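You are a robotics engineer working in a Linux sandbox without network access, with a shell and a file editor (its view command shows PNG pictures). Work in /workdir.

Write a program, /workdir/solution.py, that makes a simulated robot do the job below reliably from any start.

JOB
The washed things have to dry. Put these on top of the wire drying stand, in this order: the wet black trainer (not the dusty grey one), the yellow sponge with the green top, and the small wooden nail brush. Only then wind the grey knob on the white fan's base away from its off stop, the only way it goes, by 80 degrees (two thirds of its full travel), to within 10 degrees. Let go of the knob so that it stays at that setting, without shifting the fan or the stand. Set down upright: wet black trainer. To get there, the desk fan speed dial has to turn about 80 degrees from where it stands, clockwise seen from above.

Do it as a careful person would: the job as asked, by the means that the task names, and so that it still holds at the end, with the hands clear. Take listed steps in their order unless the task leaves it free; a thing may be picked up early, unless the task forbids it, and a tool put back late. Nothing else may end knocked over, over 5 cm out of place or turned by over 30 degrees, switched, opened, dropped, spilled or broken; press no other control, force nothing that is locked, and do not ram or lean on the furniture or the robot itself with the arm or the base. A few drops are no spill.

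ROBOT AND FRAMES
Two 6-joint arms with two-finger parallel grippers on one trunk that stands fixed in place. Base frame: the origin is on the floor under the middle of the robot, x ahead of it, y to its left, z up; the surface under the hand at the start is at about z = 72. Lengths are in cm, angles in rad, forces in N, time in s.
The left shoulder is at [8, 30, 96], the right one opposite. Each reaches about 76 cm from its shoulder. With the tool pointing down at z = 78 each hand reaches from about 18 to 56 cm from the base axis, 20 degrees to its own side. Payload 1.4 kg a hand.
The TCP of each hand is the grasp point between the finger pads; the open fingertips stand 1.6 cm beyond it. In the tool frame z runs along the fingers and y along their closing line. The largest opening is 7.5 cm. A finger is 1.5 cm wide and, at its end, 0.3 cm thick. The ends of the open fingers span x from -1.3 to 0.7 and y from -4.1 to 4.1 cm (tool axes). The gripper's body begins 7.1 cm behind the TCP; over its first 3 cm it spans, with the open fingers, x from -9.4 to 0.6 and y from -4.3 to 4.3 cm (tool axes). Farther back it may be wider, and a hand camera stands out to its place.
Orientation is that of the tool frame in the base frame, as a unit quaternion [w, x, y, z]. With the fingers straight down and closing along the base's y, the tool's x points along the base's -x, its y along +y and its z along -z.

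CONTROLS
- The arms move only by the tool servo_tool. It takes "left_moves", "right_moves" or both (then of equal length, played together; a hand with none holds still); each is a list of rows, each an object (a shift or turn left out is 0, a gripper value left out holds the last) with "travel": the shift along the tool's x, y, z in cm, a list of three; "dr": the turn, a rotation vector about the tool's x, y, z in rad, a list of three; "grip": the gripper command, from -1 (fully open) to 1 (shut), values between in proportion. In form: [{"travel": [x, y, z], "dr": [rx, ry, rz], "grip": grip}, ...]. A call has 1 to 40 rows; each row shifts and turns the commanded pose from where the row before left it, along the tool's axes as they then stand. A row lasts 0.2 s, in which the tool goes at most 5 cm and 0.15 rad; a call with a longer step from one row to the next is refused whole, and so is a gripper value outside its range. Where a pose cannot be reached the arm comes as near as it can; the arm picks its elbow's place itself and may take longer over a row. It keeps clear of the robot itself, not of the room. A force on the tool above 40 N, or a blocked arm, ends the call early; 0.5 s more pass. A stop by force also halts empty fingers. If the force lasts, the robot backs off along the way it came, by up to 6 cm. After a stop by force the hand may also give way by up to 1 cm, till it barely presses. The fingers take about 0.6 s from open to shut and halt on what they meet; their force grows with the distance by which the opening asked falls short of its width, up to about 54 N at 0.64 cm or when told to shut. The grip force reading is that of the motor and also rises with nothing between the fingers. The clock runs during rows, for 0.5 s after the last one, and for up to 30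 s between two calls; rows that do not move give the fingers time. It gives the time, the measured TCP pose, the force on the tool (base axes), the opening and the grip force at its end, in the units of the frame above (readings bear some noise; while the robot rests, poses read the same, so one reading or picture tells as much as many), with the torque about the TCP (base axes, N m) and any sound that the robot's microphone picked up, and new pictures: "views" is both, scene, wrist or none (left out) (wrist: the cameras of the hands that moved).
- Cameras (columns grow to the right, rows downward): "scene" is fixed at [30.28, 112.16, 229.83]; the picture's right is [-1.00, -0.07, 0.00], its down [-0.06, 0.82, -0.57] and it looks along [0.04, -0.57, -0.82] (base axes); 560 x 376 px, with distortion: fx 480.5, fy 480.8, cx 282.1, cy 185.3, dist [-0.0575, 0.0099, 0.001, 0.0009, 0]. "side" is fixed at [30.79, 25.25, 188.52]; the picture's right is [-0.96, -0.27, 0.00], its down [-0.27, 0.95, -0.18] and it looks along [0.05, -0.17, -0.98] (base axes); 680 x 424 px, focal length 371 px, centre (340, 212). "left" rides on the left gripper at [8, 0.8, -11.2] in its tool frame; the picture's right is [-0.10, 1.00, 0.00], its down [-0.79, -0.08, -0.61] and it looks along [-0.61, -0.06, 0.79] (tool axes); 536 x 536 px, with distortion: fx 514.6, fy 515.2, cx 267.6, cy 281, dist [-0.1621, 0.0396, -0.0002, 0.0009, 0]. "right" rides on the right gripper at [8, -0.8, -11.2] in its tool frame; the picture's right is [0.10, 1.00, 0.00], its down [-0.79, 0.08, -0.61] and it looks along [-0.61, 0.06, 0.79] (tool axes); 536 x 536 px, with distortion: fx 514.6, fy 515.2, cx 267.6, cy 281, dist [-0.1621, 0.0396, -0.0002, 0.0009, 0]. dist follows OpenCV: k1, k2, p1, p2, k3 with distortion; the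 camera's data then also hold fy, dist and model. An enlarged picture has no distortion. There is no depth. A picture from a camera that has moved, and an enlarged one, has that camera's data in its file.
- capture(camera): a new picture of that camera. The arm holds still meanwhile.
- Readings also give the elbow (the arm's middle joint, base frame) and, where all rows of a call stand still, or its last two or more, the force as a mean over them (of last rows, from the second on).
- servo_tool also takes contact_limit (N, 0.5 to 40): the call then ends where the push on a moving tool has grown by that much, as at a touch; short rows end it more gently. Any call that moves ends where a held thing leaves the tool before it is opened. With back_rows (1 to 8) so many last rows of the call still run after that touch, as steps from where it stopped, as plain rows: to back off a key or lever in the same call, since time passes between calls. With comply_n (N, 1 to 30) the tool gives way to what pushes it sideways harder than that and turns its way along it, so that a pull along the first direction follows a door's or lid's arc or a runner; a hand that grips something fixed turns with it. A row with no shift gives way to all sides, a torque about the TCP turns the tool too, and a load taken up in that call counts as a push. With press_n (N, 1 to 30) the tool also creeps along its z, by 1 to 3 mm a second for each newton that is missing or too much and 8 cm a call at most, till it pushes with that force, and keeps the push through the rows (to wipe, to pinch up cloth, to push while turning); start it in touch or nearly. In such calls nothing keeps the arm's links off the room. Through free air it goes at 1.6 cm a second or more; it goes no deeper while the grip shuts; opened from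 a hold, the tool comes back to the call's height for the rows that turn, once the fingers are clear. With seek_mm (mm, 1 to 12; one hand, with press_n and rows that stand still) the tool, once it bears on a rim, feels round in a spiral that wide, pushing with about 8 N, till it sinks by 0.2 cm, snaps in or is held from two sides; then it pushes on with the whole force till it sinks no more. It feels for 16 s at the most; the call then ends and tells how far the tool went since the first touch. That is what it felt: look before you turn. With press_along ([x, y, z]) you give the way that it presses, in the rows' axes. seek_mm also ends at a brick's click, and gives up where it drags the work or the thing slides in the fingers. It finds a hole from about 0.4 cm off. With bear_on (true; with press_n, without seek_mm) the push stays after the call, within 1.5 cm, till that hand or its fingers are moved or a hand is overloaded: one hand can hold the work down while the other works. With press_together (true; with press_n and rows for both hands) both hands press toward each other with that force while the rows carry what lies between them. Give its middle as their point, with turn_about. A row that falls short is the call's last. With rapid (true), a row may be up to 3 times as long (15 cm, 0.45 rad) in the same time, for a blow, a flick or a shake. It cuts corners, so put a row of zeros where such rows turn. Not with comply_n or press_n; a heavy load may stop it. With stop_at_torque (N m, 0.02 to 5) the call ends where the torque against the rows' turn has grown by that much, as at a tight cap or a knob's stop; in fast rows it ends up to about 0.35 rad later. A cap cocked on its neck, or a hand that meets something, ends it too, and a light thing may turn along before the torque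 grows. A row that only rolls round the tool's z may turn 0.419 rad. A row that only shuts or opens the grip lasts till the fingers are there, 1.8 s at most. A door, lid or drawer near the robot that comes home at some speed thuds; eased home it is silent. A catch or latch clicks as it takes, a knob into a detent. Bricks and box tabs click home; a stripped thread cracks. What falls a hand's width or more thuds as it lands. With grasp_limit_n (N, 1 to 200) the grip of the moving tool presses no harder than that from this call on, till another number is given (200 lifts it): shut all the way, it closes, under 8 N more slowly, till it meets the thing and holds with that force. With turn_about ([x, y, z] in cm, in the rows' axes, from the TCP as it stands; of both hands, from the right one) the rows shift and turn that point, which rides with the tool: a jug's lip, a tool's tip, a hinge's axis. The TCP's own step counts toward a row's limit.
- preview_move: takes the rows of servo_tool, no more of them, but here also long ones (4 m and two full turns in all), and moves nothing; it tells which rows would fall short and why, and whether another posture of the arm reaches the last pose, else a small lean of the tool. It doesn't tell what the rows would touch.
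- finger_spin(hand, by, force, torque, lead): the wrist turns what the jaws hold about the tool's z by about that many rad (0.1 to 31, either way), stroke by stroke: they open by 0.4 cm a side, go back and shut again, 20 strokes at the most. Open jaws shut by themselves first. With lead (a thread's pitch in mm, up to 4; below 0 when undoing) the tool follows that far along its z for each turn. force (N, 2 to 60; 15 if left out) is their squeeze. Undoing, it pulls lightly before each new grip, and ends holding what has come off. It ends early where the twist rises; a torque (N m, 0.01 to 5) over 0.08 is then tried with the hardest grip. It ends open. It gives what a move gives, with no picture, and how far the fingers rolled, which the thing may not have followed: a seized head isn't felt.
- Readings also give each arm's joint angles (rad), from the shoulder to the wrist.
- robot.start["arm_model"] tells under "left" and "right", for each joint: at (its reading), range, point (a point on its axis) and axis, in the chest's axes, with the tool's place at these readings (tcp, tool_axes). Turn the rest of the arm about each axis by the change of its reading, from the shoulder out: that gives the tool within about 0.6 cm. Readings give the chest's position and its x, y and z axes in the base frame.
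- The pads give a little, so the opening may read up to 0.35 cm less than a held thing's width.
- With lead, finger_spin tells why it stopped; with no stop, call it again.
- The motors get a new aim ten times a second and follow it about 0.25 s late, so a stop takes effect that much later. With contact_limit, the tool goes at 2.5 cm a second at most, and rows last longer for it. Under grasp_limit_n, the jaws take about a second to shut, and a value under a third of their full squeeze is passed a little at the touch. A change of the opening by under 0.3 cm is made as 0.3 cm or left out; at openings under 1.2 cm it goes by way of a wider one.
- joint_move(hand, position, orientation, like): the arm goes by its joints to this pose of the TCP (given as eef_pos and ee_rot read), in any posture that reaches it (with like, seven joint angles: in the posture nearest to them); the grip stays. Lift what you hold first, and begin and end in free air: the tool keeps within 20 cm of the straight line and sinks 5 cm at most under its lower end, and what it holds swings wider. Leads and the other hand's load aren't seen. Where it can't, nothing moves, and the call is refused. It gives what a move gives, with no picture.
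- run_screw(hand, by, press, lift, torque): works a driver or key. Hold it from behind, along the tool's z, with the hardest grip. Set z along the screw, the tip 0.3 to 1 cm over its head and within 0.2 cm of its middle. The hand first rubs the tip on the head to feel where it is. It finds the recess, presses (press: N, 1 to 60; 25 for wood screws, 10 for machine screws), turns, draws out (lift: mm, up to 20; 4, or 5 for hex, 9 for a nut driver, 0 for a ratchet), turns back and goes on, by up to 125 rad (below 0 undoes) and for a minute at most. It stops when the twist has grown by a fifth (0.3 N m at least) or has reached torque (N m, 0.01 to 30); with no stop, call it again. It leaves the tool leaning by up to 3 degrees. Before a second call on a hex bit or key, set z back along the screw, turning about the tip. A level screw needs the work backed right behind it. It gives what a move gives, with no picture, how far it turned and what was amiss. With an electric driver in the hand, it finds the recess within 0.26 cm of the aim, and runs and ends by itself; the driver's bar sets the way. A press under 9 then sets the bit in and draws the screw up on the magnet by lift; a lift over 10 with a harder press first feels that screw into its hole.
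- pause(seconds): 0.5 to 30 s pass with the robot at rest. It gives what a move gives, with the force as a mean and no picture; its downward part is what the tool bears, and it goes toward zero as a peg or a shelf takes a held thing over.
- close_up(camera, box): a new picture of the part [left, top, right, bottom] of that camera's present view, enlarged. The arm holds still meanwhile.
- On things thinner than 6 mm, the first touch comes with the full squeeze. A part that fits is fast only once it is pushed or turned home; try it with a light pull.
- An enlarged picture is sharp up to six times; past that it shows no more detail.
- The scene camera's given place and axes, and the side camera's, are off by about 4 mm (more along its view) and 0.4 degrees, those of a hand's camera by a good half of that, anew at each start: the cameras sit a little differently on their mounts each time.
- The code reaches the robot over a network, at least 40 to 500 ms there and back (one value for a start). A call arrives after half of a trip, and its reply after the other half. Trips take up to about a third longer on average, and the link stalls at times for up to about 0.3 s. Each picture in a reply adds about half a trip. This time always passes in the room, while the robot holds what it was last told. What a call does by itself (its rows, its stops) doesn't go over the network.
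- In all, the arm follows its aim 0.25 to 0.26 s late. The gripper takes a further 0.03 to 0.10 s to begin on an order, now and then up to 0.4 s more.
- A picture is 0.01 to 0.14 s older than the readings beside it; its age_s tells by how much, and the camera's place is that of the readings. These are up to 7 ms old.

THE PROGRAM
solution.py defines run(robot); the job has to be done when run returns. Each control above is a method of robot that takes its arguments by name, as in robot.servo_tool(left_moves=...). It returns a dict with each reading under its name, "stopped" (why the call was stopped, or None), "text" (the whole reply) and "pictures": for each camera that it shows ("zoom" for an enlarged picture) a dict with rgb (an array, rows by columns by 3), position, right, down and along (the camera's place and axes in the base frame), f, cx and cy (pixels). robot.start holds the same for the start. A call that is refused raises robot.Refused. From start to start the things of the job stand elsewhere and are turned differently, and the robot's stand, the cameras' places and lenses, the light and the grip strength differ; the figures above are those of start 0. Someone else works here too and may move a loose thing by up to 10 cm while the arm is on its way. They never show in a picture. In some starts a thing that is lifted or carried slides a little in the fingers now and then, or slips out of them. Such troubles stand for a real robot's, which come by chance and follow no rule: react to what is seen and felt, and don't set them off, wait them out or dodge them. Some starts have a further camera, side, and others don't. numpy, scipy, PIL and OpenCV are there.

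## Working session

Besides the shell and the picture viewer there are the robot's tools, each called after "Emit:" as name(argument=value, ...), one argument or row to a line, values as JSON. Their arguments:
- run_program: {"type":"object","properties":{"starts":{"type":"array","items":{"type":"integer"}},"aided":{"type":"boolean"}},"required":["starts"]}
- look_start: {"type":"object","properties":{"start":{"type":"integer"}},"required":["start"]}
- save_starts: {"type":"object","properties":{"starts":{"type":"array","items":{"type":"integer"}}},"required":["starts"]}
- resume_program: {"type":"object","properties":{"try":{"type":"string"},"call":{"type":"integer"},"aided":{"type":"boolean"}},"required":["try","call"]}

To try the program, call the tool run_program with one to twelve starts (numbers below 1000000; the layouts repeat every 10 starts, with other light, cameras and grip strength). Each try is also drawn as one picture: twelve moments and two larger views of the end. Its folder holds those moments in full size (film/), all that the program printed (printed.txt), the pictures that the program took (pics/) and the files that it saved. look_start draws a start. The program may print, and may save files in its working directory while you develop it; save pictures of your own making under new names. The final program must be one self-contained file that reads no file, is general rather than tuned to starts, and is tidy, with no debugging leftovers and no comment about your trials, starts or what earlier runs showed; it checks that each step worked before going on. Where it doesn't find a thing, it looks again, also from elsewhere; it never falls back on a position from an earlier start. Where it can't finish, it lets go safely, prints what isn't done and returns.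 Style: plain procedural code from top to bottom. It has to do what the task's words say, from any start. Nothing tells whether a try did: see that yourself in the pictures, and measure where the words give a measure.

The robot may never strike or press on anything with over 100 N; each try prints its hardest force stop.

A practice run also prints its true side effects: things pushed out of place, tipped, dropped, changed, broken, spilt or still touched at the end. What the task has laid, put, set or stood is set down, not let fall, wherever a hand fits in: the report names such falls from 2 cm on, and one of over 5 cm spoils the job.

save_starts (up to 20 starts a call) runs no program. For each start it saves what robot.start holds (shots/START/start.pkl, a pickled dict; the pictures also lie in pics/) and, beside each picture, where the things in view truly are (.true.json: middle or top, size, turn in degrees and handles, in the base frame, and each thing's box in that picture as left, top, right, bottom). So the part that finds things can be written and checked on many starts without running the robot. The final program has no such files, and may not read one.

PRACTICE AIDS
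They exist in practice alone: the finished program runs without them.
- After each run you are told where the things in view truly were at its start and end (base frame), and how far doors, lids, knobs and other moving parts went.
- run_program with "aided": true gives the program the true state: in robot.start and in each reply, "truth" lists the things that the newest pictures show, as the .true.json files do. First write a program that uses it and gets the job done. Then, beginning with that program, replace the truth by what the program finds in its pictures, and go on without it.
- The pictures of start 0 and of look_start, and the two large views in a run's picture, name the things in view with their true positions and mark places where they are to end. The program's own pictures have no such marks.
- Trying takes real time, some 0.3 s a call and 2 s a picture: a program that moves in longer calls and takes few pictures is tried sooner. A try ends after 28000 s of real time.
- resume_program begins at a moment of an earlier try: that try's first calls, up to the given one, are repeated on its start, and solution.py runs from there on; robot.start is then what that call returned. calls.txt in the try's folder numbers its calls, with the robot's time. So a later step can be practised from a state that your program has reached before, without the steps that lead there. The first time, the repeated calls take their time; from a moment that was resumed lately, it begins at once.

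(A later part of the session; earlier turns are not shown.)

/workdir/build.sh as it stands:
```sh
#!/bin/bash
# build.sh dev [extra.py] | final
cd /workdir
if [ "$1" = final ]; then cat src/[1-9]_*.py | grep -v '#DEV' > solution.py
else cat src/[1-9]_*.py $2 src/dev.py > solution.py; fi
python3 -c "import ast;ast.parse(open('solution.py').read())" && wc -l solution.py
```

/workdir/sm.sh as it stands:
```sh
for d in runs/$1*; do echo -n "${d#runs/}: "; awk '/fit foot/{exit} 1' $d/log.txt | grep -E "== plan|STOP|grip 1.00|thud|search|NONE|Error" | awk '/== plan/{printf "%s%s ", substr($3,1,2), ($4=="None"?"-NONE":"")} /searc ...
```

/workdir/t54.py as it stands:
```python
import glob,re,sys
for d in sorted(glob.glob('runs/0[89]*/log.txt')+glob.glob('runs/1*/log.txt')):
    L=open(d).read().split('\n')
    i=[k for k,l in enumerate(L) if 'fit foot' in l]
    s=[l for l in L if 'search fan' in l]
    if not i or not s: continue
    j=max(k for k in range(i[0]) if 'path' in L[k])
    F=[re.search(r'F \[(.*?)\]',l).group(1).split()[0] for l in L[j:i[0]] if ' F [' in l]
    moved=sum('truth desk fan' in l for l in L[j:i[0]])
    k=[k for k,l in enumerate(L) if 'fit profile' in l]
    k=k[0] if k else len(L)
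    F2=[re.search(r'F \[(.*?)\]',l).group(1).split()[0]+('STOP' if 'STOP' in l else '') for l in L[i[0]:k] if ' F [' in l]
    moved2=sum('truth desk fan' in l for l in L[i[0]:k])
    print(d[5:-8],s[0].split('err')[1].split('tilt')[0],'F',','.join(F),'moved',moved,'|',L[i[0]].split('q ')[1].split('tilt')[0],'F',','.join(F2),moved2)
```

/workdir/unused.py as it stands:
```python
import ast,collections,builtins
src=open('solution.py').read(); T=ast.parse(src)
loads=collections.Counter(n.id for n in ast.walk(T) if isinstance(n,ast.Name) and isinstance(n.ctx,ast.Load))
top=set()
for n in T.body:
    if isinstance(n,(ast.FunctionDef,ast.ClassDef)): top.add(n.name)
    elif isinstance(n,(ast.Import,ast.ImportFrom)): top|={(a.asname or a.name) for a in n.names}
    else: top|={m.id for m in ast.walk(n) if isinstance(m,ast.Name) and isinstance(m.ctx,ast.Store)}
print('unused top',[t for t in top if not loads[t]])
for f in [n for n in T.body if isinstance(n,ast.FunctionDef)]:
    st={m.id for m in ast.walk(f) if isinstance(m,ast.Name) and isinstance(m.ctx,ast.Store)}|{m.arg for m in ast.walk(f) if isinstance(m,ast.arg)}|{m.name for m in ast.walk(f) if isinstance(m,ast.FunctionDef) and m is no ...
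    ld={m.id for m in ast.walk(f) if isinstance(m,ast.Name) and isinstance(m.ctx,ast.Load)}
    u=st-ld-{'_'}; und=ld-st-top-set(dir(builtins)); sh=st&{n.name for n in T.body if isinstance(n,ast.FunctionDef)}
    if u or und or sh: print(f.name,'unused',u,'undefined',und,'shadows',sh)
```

```bash
cd /workdir && bash sm.sh 114; python3 t54.py | grep ^114 | cut -c1-190; grep -n "truth wire" -B6 -A3 runs/114_start351/log.txt | cut -c1-170
```

```text
114_start320: sf.74 ss.73 st.61 ss.65 sb.69 tr (0.99) (0.86) sp (5.08) (0.0) br (3.74) |-0.1/0.0|75.1/78.6|79.3/83.1
114_start350: sf.74 ss.57 st.66 ss.53 sb.72 tr (1.07) (0.96) st.62 tr (0.87) (0.84) sp (5.25) (0.06) br (3.62) br |-1.7/0.0|76.6/79.5
114_start351: sf.85 ss.89 st.58 ss.73 sb.82 tr (0.94) (0.88) sp (5.26) (0.0) br (3.58) |-2.0/0.0|77.3/80.0
114_start352: sf.87 ss.84 st.72 ss.74 sb.63 tr (0.93) (0.74) sp (5.3) (0.0) br (3.56) |-0.7/0.0|78.5/78.6
114_start353: sf.88 ss.88 st.77 ss.81 sb.69 tr (0.9) (0.84) sp (5.57) (0.0) br (3.58) |-1.9/0.0|76.9/79.0
114_start354: sf.86 ss.89 st.62 ss.76 sb.68 tr (0.92) (0.9) sp (5.35) (0.0) br (3.58) |-1.4/0.0|77.3/78.4
114_start355: sf.85 ss.71 st.77 ss.75 sb.69 tr st.76 tr (0.65) (0.65) sp (5.35) (0.0) br (3.58) |-2.1/0.0|77.6/79.3
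114_start356: sf.90 ss.82 st.75 ss.60 sb.71 tr (0.92) (0.9) sp (5.18) (0.0) br (3.76) |-1.3/0.0|75.8/78.1
114_start357: sf.87 ss.90 st.68 ss.80 sb.81 tr (0.67) (0.67) sp (5.1) (0.0) br (3.57) |-1.5/0.0|77.2/78.8
114_start358: sf.86 ss.90 st.73 ss.75 sb.69 tr (0.8) (0.8) sp (5.32) (0.0) br (3.6) |0.2/0.0|77.9/78.9
114_start359: sf.83 ss.83 st.76 ss.53 sb.61 tr st.79 tr (0.67) (0.67) sp (5.59) (0.0) br (3.6) |-2.2/0.0|76.3/79.2
114_start360: sf.89 ss.73 st.77 ss.79 sb.92 tr (0.82) (0.82) sp (4.82) (0.0) br (3.63) |-0.3/0.0|76.0/79.0
114_start320  [-0.  -1.6  0.  -9. ]  F -10 moved 0 | 0.86 up [-0.  4.] moved 4.8 err [0.3 0.7 1.3 3.5]  F -6,-3,1,0 0
114_start350  [-0.1 -0.9  0.  -3.7]  F -10 moved 0 | 0.86 up [-1.  4.] moved 4.1 err [0.6 1.2 1.2 4.4]  F 2,-1,2,1,-1 0
114_start351  [ 0.4 -0.1  0.  -2.1]  F -11 moved 0 | 0.84 up [-3.  2.] moved 1.9 err [0.7 0.1 1.1 0.2]  F -8,-7,2,2 0
114_start352  [ 0.1 -0.1  0.  -5.7]  F -9 moved 0 | 0.77 up [-1.  0.] moved 1.3 err [-0.1 -0.6  0.1 -1.8]  F 0,-2,-4,4 0
114_start353  [ 0.1 -0.4  0.  -4.3]  F -7,-8 moved 0 | 0.79 up [-2.  2.] moved 1.6 err [ 0.3  0.1  0.7 -0.9]  F -8,-2,0,0 0
114_start354  [-0.  -0.9  0.  -4.6]  F -9 moved 0 | 0.86 up [-2.  0.] moved 3.7 err [0.8 1.2 0.9 2. ]  F 3,-2,1 0
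114_start355  [-0.2 -1.   0.  -5. ]  F 4 moved 0 | 0.84 up [-1.  3.] moved 2.2 err [ 0.3 -0.   0.5  0.4]  F -6,-2,0,1 0
114_start356  [-0.1 -0.2  0.  -3.2]  F -9,-9 moved 0 | 0.77 up [2. 1.] moved 1.4 err [-1.  -0.4 -0.6 -1.8]  F -8,1,0 0
114_start357  [-0.1 -0.9  0.  -5.1]  F 0 moved 0 | 0.84 up [-2.  2.] moved 2.3 err [ 0.4 -0.1  0.9 -0.1]  F -9,0,0,1 0
114_start358  [ 0.3 -0.1  0.  -1.1]  F -6,-8 moved 0 | 0.76 up [1. 1.] moved 1.5 err [-0.7 -0.7 -0.1 -3.3]  F -5,-2,0,0 0
114_start359  [ 0.4 -0.2  0.  -5.1]  F -1 moved 0 | 0.81 up [-1.  3.] moved 1.6 err [ 0.4 -0.4  0.8 -0.9]  F -9,-3,0,0 0
114_start360  [-0.  -0.3  0.  -4.8]  F -11 moved 0 | 0.87 up [-1.  4.] moved 3.6 err [0.5 1.  1.4 4. ]  F -7,-3,-4,2 0
103-   fit brush #20 q 0.93 up [0. 0.] moved 0.5 err [ 0.1 -1.   1.2  1.1] tilt 0
104- 142.1 l n1 grip -0.65 38.1 10.8 80.1 -60.6 0.1 35.1 w 6.18 F [-1  2  1]  
105- 144.3 l n8  38.0 10.8 78.9 -60.9 0.3 35.4 w 6.18 F [-4  3  3]  
106-   aside 0.15
107-      truth wet trainer [59.6, 10.0, 90.3] -50.0 0 
108-      truth sponge [53.8, -5.0, 86.4]   
109:      truth wire drying stand [58.7, 3.5, 78.4] -93.0 0 
110- 146.5 l n5  38.6 10.3 75.6 -61.2 1.0 36.5 w 6.18 F [-1  1  2]  
111- 147.6 l n2  37.5 11.1 74.6 -60.9 -0.4 34.4 w 6.18 F [0 0 1]  
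112-   target 37.7 10.9 74.9 -60.9 0.0 35.0
```

```bash
cd /workdir && sed -n 88,125p runs/114_start351/log.txt | cut -c1-190; head -8 runs/114_start351/log.txt | cut -c1-170; for d in runs/11[234]_start3?1 runs/09*_start*1 runs/10[0-9]_start*1; do [ -f $d/log.txt ] && echo $d $(grep "== plan brush" $d/log.txt | head -1 | cut -c15-70) $(grep -c "truth wire" $d/log.txt); done; cat nudge.py | head -30
```

```text
 117.6 r n2  53.4 -4.8 92.4 3.1 0.4 29.4 w 7.48 F [-2  0 -1]  
 122.8 r n1 grip 1.00 53.5 -4.6 92.7 3.1 0.5 29.8 w 0.0 F [ 0  0 -1]  
 124.1 r n1 grip -1.00 53.5 -4.6 92.7 3.1 0.6 29.8 w 7.5 F [2 1 1]  
 126.1 r n7  50.7 -4.8 95.8 3.4 0.7 29.6 w 7.5 F [7 4 2]  
   fit sponge #16 q 0.78 up [ 0. -0.] moved 1.0 err [ 0.7  0.5 -0.   0.7] tilt None
   path 36.5 -18.3 97.8 -3.0 0.3 22.6 > 22.0 -32.1 99.9 -9.6 0.0 15.5 > 21.0 -33.0 100.0 -10.0 0.0 15.0
 130.3 r n15  20.9 -33.1 100.7 -10.3 -0.5 16.1 w 7.5 F [3 2 4]  
   fit sponge #18 q 0.76 up [ 0. -0.] moved 0.8 err [ 0.   0.1 -0.   1. ] tilt None
== plan brush ('left', '37.5 11.9 74.3 -62.0 0.0 35.0', '2.1', '->', '50.8 4.0 87.1 -26.7 0.0 35.0', '11.5')
 134.2 l n1 grip -1.00 21.0 33.2 100.4 10.1 0.0 15.5 w 7.48 F [1 0 1]  
   path 21.4 32.8 99.9 8.2 0.0 16.0 > 24.6 28.8 96.1 -7.8 0.0 20.3 > 35.8 15.1 82.8 -62.0 0.0 35.0
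 137.8 l n13  35.2 15.3 82.7 -61.6 -0.3 34.7 w 7.48 F [-3  1  1]  
   fit brush #19 q 0.94 up [0. 0.] moved 1.8 err [ 0.6 -1.   1.2  1.6] tilt 0
 139.9 l n6  37.8 11.3 80.8 -61.2 -0.4 35.3 w 7.48 F [-4  3  0]  
 140.8 l n1  38.1 10.9 80.1 -60.8 -0.1 35.2 w 7.48 F [-2  2  1]  
   fit brush #20 q 0.93 up [0. 0.] moved 0.5 err [ 0.1 -1.   1.2  1.1] tilt 0
 142.1 l n1 grip -0.65 38.1 10.8 80.1 -60.6 0.1 35.1 w 6.18 F [-1  2  1]  
 144.3 l n8  38.0 10.8 78.9 -60.9 0.3 35.4 w 6.18 F [-4  3  3]  
   aside 0.15
      truth wet trainer [59.6, 10.0, 90.3] -50.0 0 
      truth sponge [53.8, -5.0, 86.4]   
      truth wire drying stand [58.7, 3.5, 78.4] -93.0 0 
 146.5 l n5  38.6 10.3 75.6 -61.2 1.0 36.5 w 6.18 F [-1  1  2]  
 147.6 l n2  37.5 11.1 74.6 -60.9 -0.4 34.4 w 6.18 F [0 0 1]  
   target 37.7 10.9 74.9 -60.9 0.0 35.0
 150.3 l n1 grip 1.00 37.4 11.1 74.6 -60.7 -0.6 34.2 w 3.58 F [-1  0  1]  
      truth nail brush [37.8, 10.9, 78.1] 118.0 1 
 152.1 l n6  36.9 11.4 79.1 -60.6 -1.0 33.4 w 3.58 F [ 3 -1 -4]  
      truth nail brush [38.6, 10.6, 79.0] 118.0 1 
 153.2 l n2  37.7 11.1 80.0 -60.8 -0.1 34.5 w 3.58 F [ 3 -2 -2]  
      truth nail brush [37.2, 13.2, 82.8] 118.0 2 
 154.6 l n4  36.4 13.9 83.7 -60.7 1.0 35.7 w 3.58 F [ 6 -4 -2]  
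   path 37.9 14.7 92.1 -44.0 1.0 35.7 > 40.5 14.7 92.0 -38.6 0.5 35.4 > 50.8 4.0 91.8 -26.7 0.0 35.0
      truth nail brush [52.1, 4.5, 91.2] 152.0 2 
 158.8 l n15  50.5 4.2 92.4 -27.4 -0.7 35.5 w 3.58 F [-6  4 -2]  
   fit stand #22 q 0.82 up [0. 0.] moved 0.6 err [0.1 0.1 0.  0.3] tilt 0
      truth nail brush [52.4, 4.3, 86.5] 152.0 1 
 164.0 l n20 PRESS 50.8 4.0 87.7 -27.3 -0.7 36.3 w 3.58 F [1 0 3]  
   2.6 l n10  21.3 33.1 100.2 10.0 0.0 15.4 w 7.5 F [ 1 -1  2]  
   5.2 r n10  21.1 -32.9 100.0 -9.7 -0.1 15.5 w 7.5 F [1 1 1]  
   search fan #1 q 0.85 (array([ 66.4, -32.1,  72. ]), array([0., 0., 1.])) err [ 0.4 -0.1  0.  -2.1] tilt None
   search stand #1 q 0.89 (array([58.2,  3.7, 72. ]), array([0., 0., 1.])) err [0.  0.  0.  0.5] tilt 0
   search trainer #1 q 0.58 (array([32.7, 32.8, 72. ]), array([0., 0., 1.])) err [-0.3  0.4  0.   0.4] tilt 0
   search sponge #1 q 0.73 (array([ 34.2, -17.1,  72. ]), array([0., 0., 1.])) err [ 0.  -0.1  0.  -0.3] tilt None
   search brush #1 q 0.82 (array([38.2, 10.5, 72. ]), array([0., 0., 1.])) err [-0.1 -0.1  0.   0. ] tilt 0
   fit trainer #3 q 0.59 up [0. 0.] moved 0.2 err [-0.4  0.2  0.   0.7] tilt 0
runs/112_start321 ('left', '38.2 12.4 74.5 -61.5 15.0 28.0', '1.8', '->', 0
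runs/113_start331 ('left', '37.8 11.3 74.5 -64.2 15.0 28.0', '2.0', '->', 0
runs/114_start351 ('left', '37.5 11.9 74.3 -62.0 0.0 35.0', '2.1', '->', ' 1
runs/095_start261 ('left', '36.5 13.3 74.3 -59.3 0.0 35.0', '1.9', '->', ' 0
import glob,re,sys
import numpy as np
K={'trainer':'wet trainer','sponge':'sponge','brush':'nail brush'}
for d in sorted(sum((glob.glob('runs/%s*'%p) for p in sys.argv[1:]),[])):
    try: L=open(d+'/log.txt').read().split('\n')
    except: continue
    cur=None; last={}; out=[]; released=False; t=0
    for i,l in enumerate(L):
        m=re.match(r'\s*([\d.]+) [lr] n',l)
        if m: t=float(m.group(1))
        if '== plan' in l: cur=K[l.split()[2]]; released=False; pressed=False
        if 'fit foot' in l: cur='desk fan speed dial'; released=False
        if 'PRESS' in l: pressed=True
        if cur and 'grip -' in l and pressed and cur in K.values(): released=True
        m=re.match(r'\s+truth (.*?) \[(.*?)\]',l)
        if m:
            n=m.group(1); p=np.array(eval(m.group(2)))
            if n in last:
                dd=np.linalg.norm(p-last[n])
                if dd>0.55 and (n!=cur or released or n=='desk fan speed dial'): out.append('%s%s %.1f@%d'%(n.split()[-1],'*' if n==cur else '',dd,t))
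            last[n]=p
    if out: print(d[5:],' '.join(out[:9]))
```

```bash
cd /workdir && cp -r src src_v43 && ./build.sh final && cp solution.py v/final_v43.py && python3 unused.py; awk 'length>100' solution.py; grep -n -i "DEV\|log(\|truth\|open(" solution.py; diff v/final_v42.py solution.py
```

```text
1542 solution.py
unused top ['run', '_']
383:    logs = np.log(blur(rgb, 0.8) + 6)
399:    sharp = np.log(rgb[..., 1] + 6)
402:    mesh = np.log(cv2.morphologyEx(mesh, cv2.MORPH_OPEN, disc(1.1 * view.scale)) + 0.02)
411:    shade = np.log(rgb.max(-1) + 6)
385c385
<     bare = view.valid & within(ground(view, TABLE_Z), (24, 75), (-42, 70))
---
>     bare = view.valid & within(ground(view, TABLE_Z), (24, 82), (-42, 70))
417c417,418
<                           above(red, -0.46, 0.06), above(blue, -0.24, 0.06)),
---
>                           above(red, min(-0.46, -0.17 - reference[0]), 0.06),
>                           above(blue, -0.24, 0.06)),
619,620c620,621
< KNOB_NEAR = (5.0, 8.5, 45)
< KNOB_FAR = (10.0, 12.5, 20)
---
> KNOB_NEAR = (5.5, 8.3, 46)
> KNOB_FAR = (12.0, 14.5, 22)
```

Emit:
run_program(
  starts=[1040,1041,1042,1043,1044,1045,1046,1047,1048,1049],
)

```text
start 1040: the program ran to its end; ended at 277 s after 159 calls; force stops 0; side effects: none; picture: runs/115_start1040/film.png
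truly, at the start (base frame, cm): wet trainer middle [39.6, 39.9, 77.5], turned -78.0 degrees; wire drying stand top [57.4, 5.8, 84.8], turned -154.0 degrees; sponge middle [38.1, -32.7, 73.6]; nail brush middle [31.5, 12.0, 73.7], turned 63.0 degrees; desk fan speed dial middle [61.3, -28.2, 76.7], turned to 0.0 degrees (shut 0.0, open 120.0); desk fan vanes middle [63.5, -30.0, 98.5], turned to -0.6 degrees (shut 0.0, open 180.0); desk fan middle [66.7, -32.6, 91.9], turned -129.0 degrees; wire drying stand middle [57.4, 5.8, 78.4], turned -154.0 degrees
truly, at the end (base frame, cm): wet trainer middle [60.1, 8.9, 90.3], turned -33.0 degrees; wire drying stand top [57.4, 5.8, 84.8], turned -153.0 degrees; sponge middle [52.8, -2.8, 86.4]; nail brush middle [46.1, 6.5, 86.5], turned -32.0 degrees; desk fan speed dial middle [61.3, -28.2, 76.7], turned to 78.7 degrees (shut 0.0, open 120.0); desk fan vanes middle [63.5, -30.0, 98.5], turned to 82505.0 degrees (shut 0.0, open 180.0)
truly, parts that move: desk fan speed dial turns from 0 (shut) to 120 (open) degrees: 0 at the start, 0 to 78.7 on the way, 78.7 at the end; desk fan vanes turns from 0 (shut) to 180 (open) degrees: -0.6 at the start, -0.6 to 82505 on the way, 82505 at the end
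Done: trainer, sponge and brush are on the stand, and the knob is set.

start 1041: the program ran to its end; ended at 314 s after 173 calls; force stops 0; side effects: none; picture: runs/115_start1041/film.png
truly, at the start (base frame, cm): wet trainer middle [33.0, 32.4, 77.5], turned -66.0 degrees; wire drying stand top [58.2, 3.7, 84.8], turned -93.0 degrees; sponge middle [34.2, -17.0, 73.6]; nail brush middle [38.3, 10.6, 73.7], turned 118.0 degrees; desk fan speed dial middle [61.3, -28.2, 76.7], turned to 0.0 degrees (shut 0.0, open 120.0); desk fan vanes middle [63.5, -30.0, 98.5], turned to -0.6 degrees (shut 0.0, open 180.0); desk fan middle [66.7, -32.6, 91.9], turned -129.0 degrees; wire drying stand middle [58.2, 3.7, 78.4], turned -93.0 degrees
truly, at the end (base frame, cm): wet trainer middle [59.6, 8.9, 90.3], turned -50.0 degrees; wire drying stand top [58.5, 3.6, 84.8], turned -93.0 degrees; sponge middle [55.1, -6.0, 86.4]; nail brush middle [51.3, 5.2, 86.5], turned 151.0 degrees; desk fan speed dial middle [61.3, -28.2, 76.7], turned to 78.8 degrees (shut 0.0, open 120.0); desk fan vanes middle [63.5, -30.0, 98.5], turned to 86039.1 degrees (shut 0.0, open 180.0)
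truly, parts that move: desk fan speed dial turns from 0 (shut) to 120 (open) degrees: 0 at the start, 0 to 78.8 on the way, 78.8 at the end; desk fan vanes turns from 0 (shut) to 180 (open) degrees: -0.6 at the start, -0.6 to 86039.1 on the way, 86039.1 at the end
Done: trainer, sponge and brush are on the stand, and the knob is set.

start 1042: the program ran to its end; ended at 265 s after 156 calls; force stops 0; side effects: none; picture: runs/115_start1042/film.png
truly, at the start (base frame, cm): wet trainer middle [42.0, 41.7, 77.5], turned -95.0 degrees; wire drying stand top [60.4, 4.9, 84.8], turned -96.0 degrees; sponge middle [46.3, -22.0, 73.6]; nail brush middle [35.2, 1.8, 73.7], turned 12.0 degrees; desk fan speed dial middle [66.3, -28.2, 76.7], turned to 0.0 degrees (shut 0.0, open 120.0); desk fan vanes middle [68.5, -30.0, 98.5], turned to -0.6 degrees (shut 0.0, open 180.0); desk fan middle [71.7, -32.6, 91.9], turned -129.0 degrees; wire drying stand middle [60.4, 4.9, 78.4], turned -96.0 degrees
truly, at the end (base frame, cm): wet trainer middle [60.8, 11.7, 90.3], turned -40.0 degrees; wire drying stand top [60.4, 4.9, 84.8], turned -96.0 degrees; sponge middle [65.9, -3.8, 86.4]; nail brush middle [53.7, -2.2, 86.5], turned 33.0 degrees; desk fan speed dial middle [66.3, -28.1, 76.7], turned to 77.5 degrees (shut 0.0, open 120.0)
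truly, parts that move: desk fan speed dial turns from 0 (shut) to 120 (open) degrees: 0 at the start, 0 to 77.5 on the way, 77.5 at the end; desk fan vanes turns from 0 (shut) to 180 (open) degrees: -0.6 at the start, -0.6 to 64502.1 on the way, 64502.1 at the end
Done: trainer, sponge and brush are on the stand, and the knob is set.

start 1043: the program ran to its end; ended at 296 s after 160 calls; force stops 0; side effects: none; picture: runs/115_start1043/film.png
truly, at the start (base frame, cm): wet trainer middle [49.3, 30.1, 77.5], turned 180.0 degrees; wire drying stand top [58.8, 0.8, 84.8], turned -180.0 degrees; sponge middle [33.5, -22.6, 73.6]; nail brush middle [28.6, 0.5, 73.7], turned 42.0 degrees; desk fan speed dial middle [61.3, -28.2, 76.7], turned to 0.0 degrees (shut 0.0, open 120.0); desk fan vanes middle [63.5, -30.0, 98.5], turned to -0.6 degrees (shut 0.0, open 180.0); desk fan middle [66.7, -32.6, 91.9], turned -129.0 degrees; wire drying stand middle [58.8, 0.8, 78.4], turned -180.0 degrees
truly, at the end (base frame, cm): wet trainer middle [52.6, 10.2, 90.3], turned 157.0 degrees; wire drying stand top [58.8, 0.8, 84.8], turned -180.0 degrees; sponge middle [63.0, -4.3, 86.4]; nail brush middle [48.8, -4.9, 86.5], turned 63.0 degrees; desk fan speed dial middle [61.3, -28.1, 76.7], turned to 79.0 degrees (shut 0.0, open 120.0); desk fan vanes middle [63.5, -29.9, 98.5], turned to 88740.0 degrees (shut 0.0, open 180.0)
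truly, parts that move: desk fan speed dial turns from 0 (shut) to 120 (open) degrees: 0 at the start, 0 to 79 on the way, 79 at the end; desk fan vanes turns from 0 (shut) to 180 (open) degrees: -0.6 at the start, -0.6 to 88740 on the way, 88740 at the end
Done: trainer, sponge and brush are on the stand, and the knob is set.

start 1044: the program ran to its end; ended at 345 s after 173 calls; force stops 0; side effects: none; picture: runs/115_start1044/film.png
truly, at the start (base frame, cm): wet trainer middle [32.7, 36.1, 77.5], turned 26.0 degrees; wire drying stand top [53.4, -0.4, 84.8], turned 166.0 degrees; sponge middle [29.0, -14.1, 73.6]; nail brush middle [27.9, 9.2, 73.7], turned -127.0 degrees; desk fan speed dial middle [56.3, -33.2, 76.7], turned to 0.0 degrees (shut 0.0, open 120.0); desk fan vanes middle [58.5, -35.0, 98.5], turned to -0.6 degrees (shut 0.0, open 180.0); desk fan middle [61.7, -37.6, 91.9], turned -129.0 degrees; wire drying stand middle [53.4, -0.4, 78.4], turned 166.0 degrees; desk fan cord middle [76.3, -47.8, 73.2]
truly, at the end (base frame, cm): wet trainer middle [43.5, 3.7, 90.3], turned -98.0 degrees; wire drying stand top [53.4, -0.4, 84.8], turned 166.0 degrees; sponge middle [56.9, 2.3, 86.4]; nail brush middle [49.7, -9.7, 86.5], turned 174.0 degrees; desk fan speed dial middle [56.3, -33.1, 76.7], turned to 79.2 degrees (shut 0.0, open 120.0); desk fan vanes middle [58.5, -34.9, 98.5], turned to 92601.8 degrees (shut 0.0, open 180.0); desk fan middle [61.7, -37.6, 91.9], turned -129.0 degrees
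truly, parts that move: desk fan speed dial turns from 0 (shut) to 120 (open) degrees: 0 at the start, 0 to 79.2 on the way, 79.2 at the end; desk fan vanes turns from 0 (shut) to 180 (open) degrees: -0.6 at the start, -0.6 to 92601.8 on the way, 92601.8 at the end
Done: trainer, sponge and brush are on the stand, and the knob is set.

start 1045: the program ran to its end; ended at 284 s after 154 calls; force stops 0; side effects: none; picture: runs/115_start1045/film.png
truly, at the start (base frame, cm): wet trainer middle [51.5, 33.1, 77.5], turned -178.0 degrees; wire drying stand top [53.1, 4.3, 84.8], turned -80.0 degrees; sponge middle [38.5, -26.2, 73.6]; nail brush middle [29.2, 6.0, 73.7], turned 65.0 degrees; desk fan speed dial middle [61.3, -28.2, 76.7], turned to 0.0 degrees (shut 0.0, open 120.0); desk fan vanes middle [63.5, -30.0, 98.5], turned to -0.6 degrees (shut 0.0, open 180.0); desk fan middle [66.7, -32.6, 91.9], turned -129.0 degrees; wire drying stand middle [53.1, 4.3, 78.4], turned -80.0 degrees
truly, at the end (base frame, cm): wet trainer middle [51.6, 9.9, 90.3], turned 171.0 degrees; wire drying stand top [53.1, 4.3, 84.8], turned -80.0 degrees; sponge middle [59.0, -2.8, 86.4]; nail brush middle [45.8, -3.4, 86.5], turned 86.0 degrees; desk fan speed dial middle [61.3, -28.1, 76.7], turned to 80.4 degrees (shut 0.0, open 120.0); desk fan vanes middle [63.5, -30.0, 98.5], turned to 88235.2 degrees (shut 0.0, open 180.0)
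truly, parts that move: desk fan speed dial turns from 0 (shut) to 120 (open) degrees: 0 at the start, 0 to 80.4 on the way, 80.4 at the end; desk fan vanes turns from 0 (shut) to 180 (open) degrees: -0.6 at the start, -0.6 to 88235.2 on the way, 88235.2 at the end
Done: trainer, sponge and brush are on the stand, and the knob is set.

start 1046: the program ran to its end; ended at 291 s after 162 calls; force stops 0; side effects: none; picture: runs/115_start1046/film.png
truly, at the start (base frame, cm): wet trainer middle [53.0, 39.5, 77.5], turned 133.0 degrees; wire drying stand top [49.1, 2.7, 84.8], turned 91.0 degrees; sponge middle [29.5, -24.0, 73.6]; nail brush middle [29.2, 13.4, 73.7], turned -105.0 degrees; desk fan speed dial middle [61.3, -28.2, 76.7], turned to 0.0 degrees (shut 0.0, open 120.0); desk fan vanes middle [63.5, -30.0, 98.5], turned to -0.6 degrees (shut 0.0, open 180.0); desk fan middle [66.7, -32.6, 91.9], turned -129.0 degrees; wire drying stand middle [49.1, 2.7, 78.4], turned 91.0 degrees
truly, at the end (base frame, cm): wet trainer middle [49.6, 10.4, 90.3], turned -158.0 degrees; wire drying stand top [49.1, 2.7, 84.8], turned 91.0 degrees; sponge middle [53.6, -3.4, 86.4]; nail brush middle [40.9, -3.7, 86.5], turned -104.0 degrees; desk fan speed dial middle [61.3, -28.2, 76.7], turned to 79.4 degrees (shut 0.0, open 120.0); desk fan vanes middle [63.5, -30.0, 98.5], turned to 86493.5 degrees (shut 0.0, open 180.0)
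truly, parts that move: desk fan speed dial turns from 0 (shut) to 120 (open) degrees: 0 at the start, 0 to 79.4 on the way, 79.4 at the end; desk fan vanes turns from 0 (shut) to 180 (open) degrees: -0.6 at the start, -0.6 to 86493.5 on the way, 86493.5 at the end
Done: trainer, sponge and brush are on the stand, and the knob is set.

start 1047: the program ran to its end; ended at 313 s after 160 calls; force stops 0; side effects: none; picture: runs/115_start1047/film.png
truly, at the start (base frame, cm): wet trainer middle [43.2, 36.4, 77.5], turned 170.0 degrees; wire drying stand top [58.0, 5.5, 84.8], turned 83.0 degrees; sponge middle [44.2, -23.5, 73.6]; nail brush middle [36.4, 16.0, 73.7], turned 152.0 degrees; desk fan speed dial middle [66.3, -28.2, 76.7], turned to 0.0 degrees (shut 0.0, open 120.0); desk fan vanes middle [68.5, -30.0, 98.5], turned to -0.6 degrees (shut 0.0, open 180.0); wire drying stand middle [58.0, 5.5, 78.4], turned 83.0 degrees; desk fan middle [71.7, -32.6, 91.9], turned -129.0 degrees
truly, at the end (base frame, cm): wet trainer middle [56.3, 15.1, 90.3], turned 159.0 degrees; wire drying stand top [58.0, 5.5, 84.8], turned 83.0 degrees; sponge middle [61.4, -2.2, 86.4]; nail brush middle [49.6, -1.6, 86.5], turned -105.0 degrees; desk fan speed dial middle [66.3, -28.1, 76.7], turned to 78.4 degrees (shut 0.0, open 120.0)
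truly, parts that move: desk fan speed dial turns from 0 (shut) to 120 (open) degrees: 0 at the start, 0 to 78.4 on the way, 78.4 at the end; desk fan vanes turns from 0 (shut) to 180 (open) degrees: -0.6 at the start, -0.6 to 69552.8 on the way, 69552.8 at the end
Done: trainer, sponge and brush are on the stand, and the knob is set.

start 1048: the program ran to its end; ended at 277 s after 154 calls; force stops 0; side effects: none; picture: runs/115_start1048/film.png
truly, at the start (base frame, cm): wet trainer middle [36.9, 36.9, 77.5], turned 47.0 degrees; wire drying stand top [49.9, 3.6, 84.8], turned 176.0 degrees; sponge middle [30.0, -29.0, 73.6]; nail brush middle [24.9, 5.3, 73.7], turned 91.0 degrees; desk fan speed dial middle [56.3, -28.2, 76.7], turned to 0.0 degrees (shut 0.0, open 120.0); wire drying stand middle [49.9, 3.6, 78.4], turned 176.0 degrees; desk fan vanes middle [58.5, -30.0, 98.5], turned to -0.6 degrees (shut 0.0, open 180.0); desk fan middle [61.7, -32.6, 91.9], turned -129.0 degrees
truly, at the end (base frame, cm): wet trainer middle [51.1, 10.0, 90.3], turned -16.0 degrees; wire drying stand top [49.9, 3.6, 84.8], turned 177.0 degrees; sponge middle [44.8, -1.4, 86.4]; nail brush middle [55.1, -4.3, 86.5], turned 39.0 degrees; desk fan speed dial middle [56.3, -28.2, 76.7], turned to 78.9 degrees (shut 0.0, open 120.0); desk fan vanes middle [58.5, -30.0, 98.5], turned to 82404.0 degrees (shut 0.0, open 180.0); desk fan middle [61.7, -32.6, 91.9], turned -129.0 degrees
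truly, parts that move: desk fan speed dial turns from 0 (shut) to 120 (open) degrees: 0 at the start, 0 to 78.9 on the way, 78.9 at the end; desk fan vanes turns from 0 (shut) to 180 (open) degrees: -0.6 at the start, -0.6 to 82404 on the way, 82404 at the end
Done: trainer, sponge and brush are on the stand, and the knob is set.

start 1049: the program ran to its end; ended at 294 s after 151 calls; force stops 0; side effects: none; picture: runs/115_start1049/film.png
truly, at the start (base frame, cm): wet trainer middle [46.7, 40.6, 77.5], turned -136.0 degrees; wire drying stand top [51.6, 4.8, 84.8], turned 89.0 degrees; sponge middle [28.9, -14.9, 73.6]; nail brush middle [29.2, 14.9, 73.7], turned 52.0 degrees; desk fan speed dial middle [61.3, -28.2, 76.7], turned to 0.0 degrees (shut 0.0, open 120.0); desk fan vanes middle [63.5, -30.0, 98.5], turned to -0.6 degrees (shut 0.0, open 180.0); desk fan middle [66.7, -32.6, 91.9], turned -129.0 degrees; wire drying stand middle [51.6, 4.8, 78.4], turned 89.0 degrees
truly, at the end (base frame, cm): wet trainer middle [52.1, 12.3, 90.3], turned 154.0 degrees; wire drying stand top [51.6, 4.8, 84.8], turned 89.0 degrees; sponge middle [57.2, -1.7, 86.4]; nail brush middle [43.3, -3.7, 86.5], turned 78.0 degrees; desk fan speed dial middle [61.3, -28.2, 76.7], turned to 78.0 degrees (shut 0.0, open 120.0); desk fan vanes middle [63.5, -30.0, 98.5], turned to 110342.5 degrees (shut 0.0, open 180.0)
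truly, parts that move: desk fan speed dial turns from 0 (shut) to 120 (open) degrees: 0 at the start, 0 to 78 on the way, 78 at the end; desk fan vanes turns from 0 (shut) to 180 (open) degrees: -0.6 at the start, -0.6 to 110342 on the way, 110342 at the end
Done: trainer, sponge and brush are on the stand, and the knob is set.
```

```bash
cd /workdir && ls runs/115_start1041 && cat x_peek.py && for s in 0 1 2 3 4 5 6 7 8 9; do d=runs/115_start104$s; echo "104$s: $(ls $d/pics | grep png | sed 's/.png//;s/_zoom/z/;s/_scene/SC/;s/_side/SI/;s/_left/l/;s/_right/r/' | tr '\n' ' ')"; done
```

```text
calls.txt
film
film.png
pics
printed.txt
solution.py
def run(robot):
    s = robot.start
    print({k: s.get(k) for k in ("time_s","stopped","left_eef_pos","left_grip_width","left_grip_force","left_wrist_force","sound")})
    print([(t['name'],t['centre'],t.get('tilt')) for t in s.get('truth',[]) if 'trainer' in t['name']])
1040: 000l 000r 000SC 000SI 004SC 005SI 006z 008z 012l 021SC 022SI 023z 024z 028l 032l 045z 046z 062z 063z 067r 071r 074r 077r 084z 085z 097r 100z 101z 106l 109l 120z 121z 132l 135z 136z 137z 138z 139z 140z 141z 142z 145r 146r 147z 150r 154r 155z 186r 187r 188z 
1041: 000l 000r 000SC 000SI 004SC 005SI 009l 014r 019l 022z 023z 027l 036SC 037SI 038z 039z 043l 047l 060z 061z 077z 078z 082r 085r 089r 091r 097z 099z 111r 113z 114z 118l 121l 132z 133z 146l 148z 149z 150z 152z 153z 154z 155z 156z 160r 161r 162z 165r 170r 171z 202r 203r 204z 
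1042: 000l 000r 000SC 000SI 004SC 005SI 006z 008z 012l 016l 030z 031z 048z 049z 053r 056r 060r 062r 065r 067r 075z 076z 092r 095z 096z 101r 104r 116z 117z 129r 132z 133z 134z 135z 136z 137z 138z 139z 142r 143r 144z 147r 151r 152z 183r 184r 185z 
1043: 000l 000r 000SC 000SI 004SC 005SI 006z 008z 012l 021SC 022SI 023z 024z 028l 032l 045z 046z 061z 062z 067r 071r 074r 077r 084z 085z 101r 103z 104z 108r 111r 122z 123z 135r 137z 138z 139z 140z 141z 142z 143z 144z 148r 149r 150z 152r 157r 158z 189r 190r 191z 
1044: 000l 000r 000SC 000SI 004SC 005SI 006z 008z 012l 021SC 022SI 023z 024z 028l 032l 044z 045z 059z 060z 065r 069r 072r 075r 083z 084z 086z 087z 101r 104z 105z 109r 118SC 119SI 123r 126r 138z 139z 152r 155z 156z 157z 158z 159z 160z 161z 162z 165r 166r 167z 170r 174r 175z 204r 205r 207z 
1045: 000l 000r 000SC 000SI 004SC 005SI 006z 008z 013l 017l 030z 031z 049z 050z 054r 057r 061r 063r 066r 074z 075z 091r 094z 095z 099r 102r 114z 115z 129r 131z 132z 133z 134z 135z 137z 138z 139z 142r 143r 144z 147r 150r 151z 182r 183r 184z 
1046: 000l 000r 000SC 000SI 004SC 005SI 009l 014r 017z 018z 022l 026l 040z 041z 058z 059z 063r 067r 070r 073r 075r 083z 084z 097r 100z 101z 105r 108r 120z 121z 134r 137z 138z 139z 140z 141z 142z 143z 144z 147r 148r 149z 152r 156r 157z 190r 191r 192z 
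1047: 000l 000r 000SC 000SI 004SC 005SI 006z 008z 013l 017l 030z 031z 047z 048z 052r 056r 060r 062r 065r 071z 072z 088r 091z 092z 096l 104SC 105SI 109r 112r 123z 124z 137r 140z 141z 142z 143z 144z 145z 146z 147z 150r 151r 152z 155r 159r 160z 189r 190r 191z 
1048: 000l 000r 000SC 000SI 003SC 004SI 005z 007z 011l 015l 028z 029z 047z 048z 052r 056r 059r 062r 064r 072z 073z 088r 091z 092z 096r 099r 110z 111z 126r 128z 129z 130z 131z 132z 133z 134z 135z 139r 140r 141z 143r 148r 149z 181r 182r 183z 
1049: 000l 000r 000SC 000SI 004SC 005SI 006z 008z 012l 016l 029z 030z 047z 048z 052r 056r 060r 062r 065r 073z 074z 089r 091z 092z 096r 099r 110z 112z 124r 127z 128z 129z 130z 131z 132z 133z 134z 138r 139r 140z 143r 147r 148z 180r 181r 182z 
```

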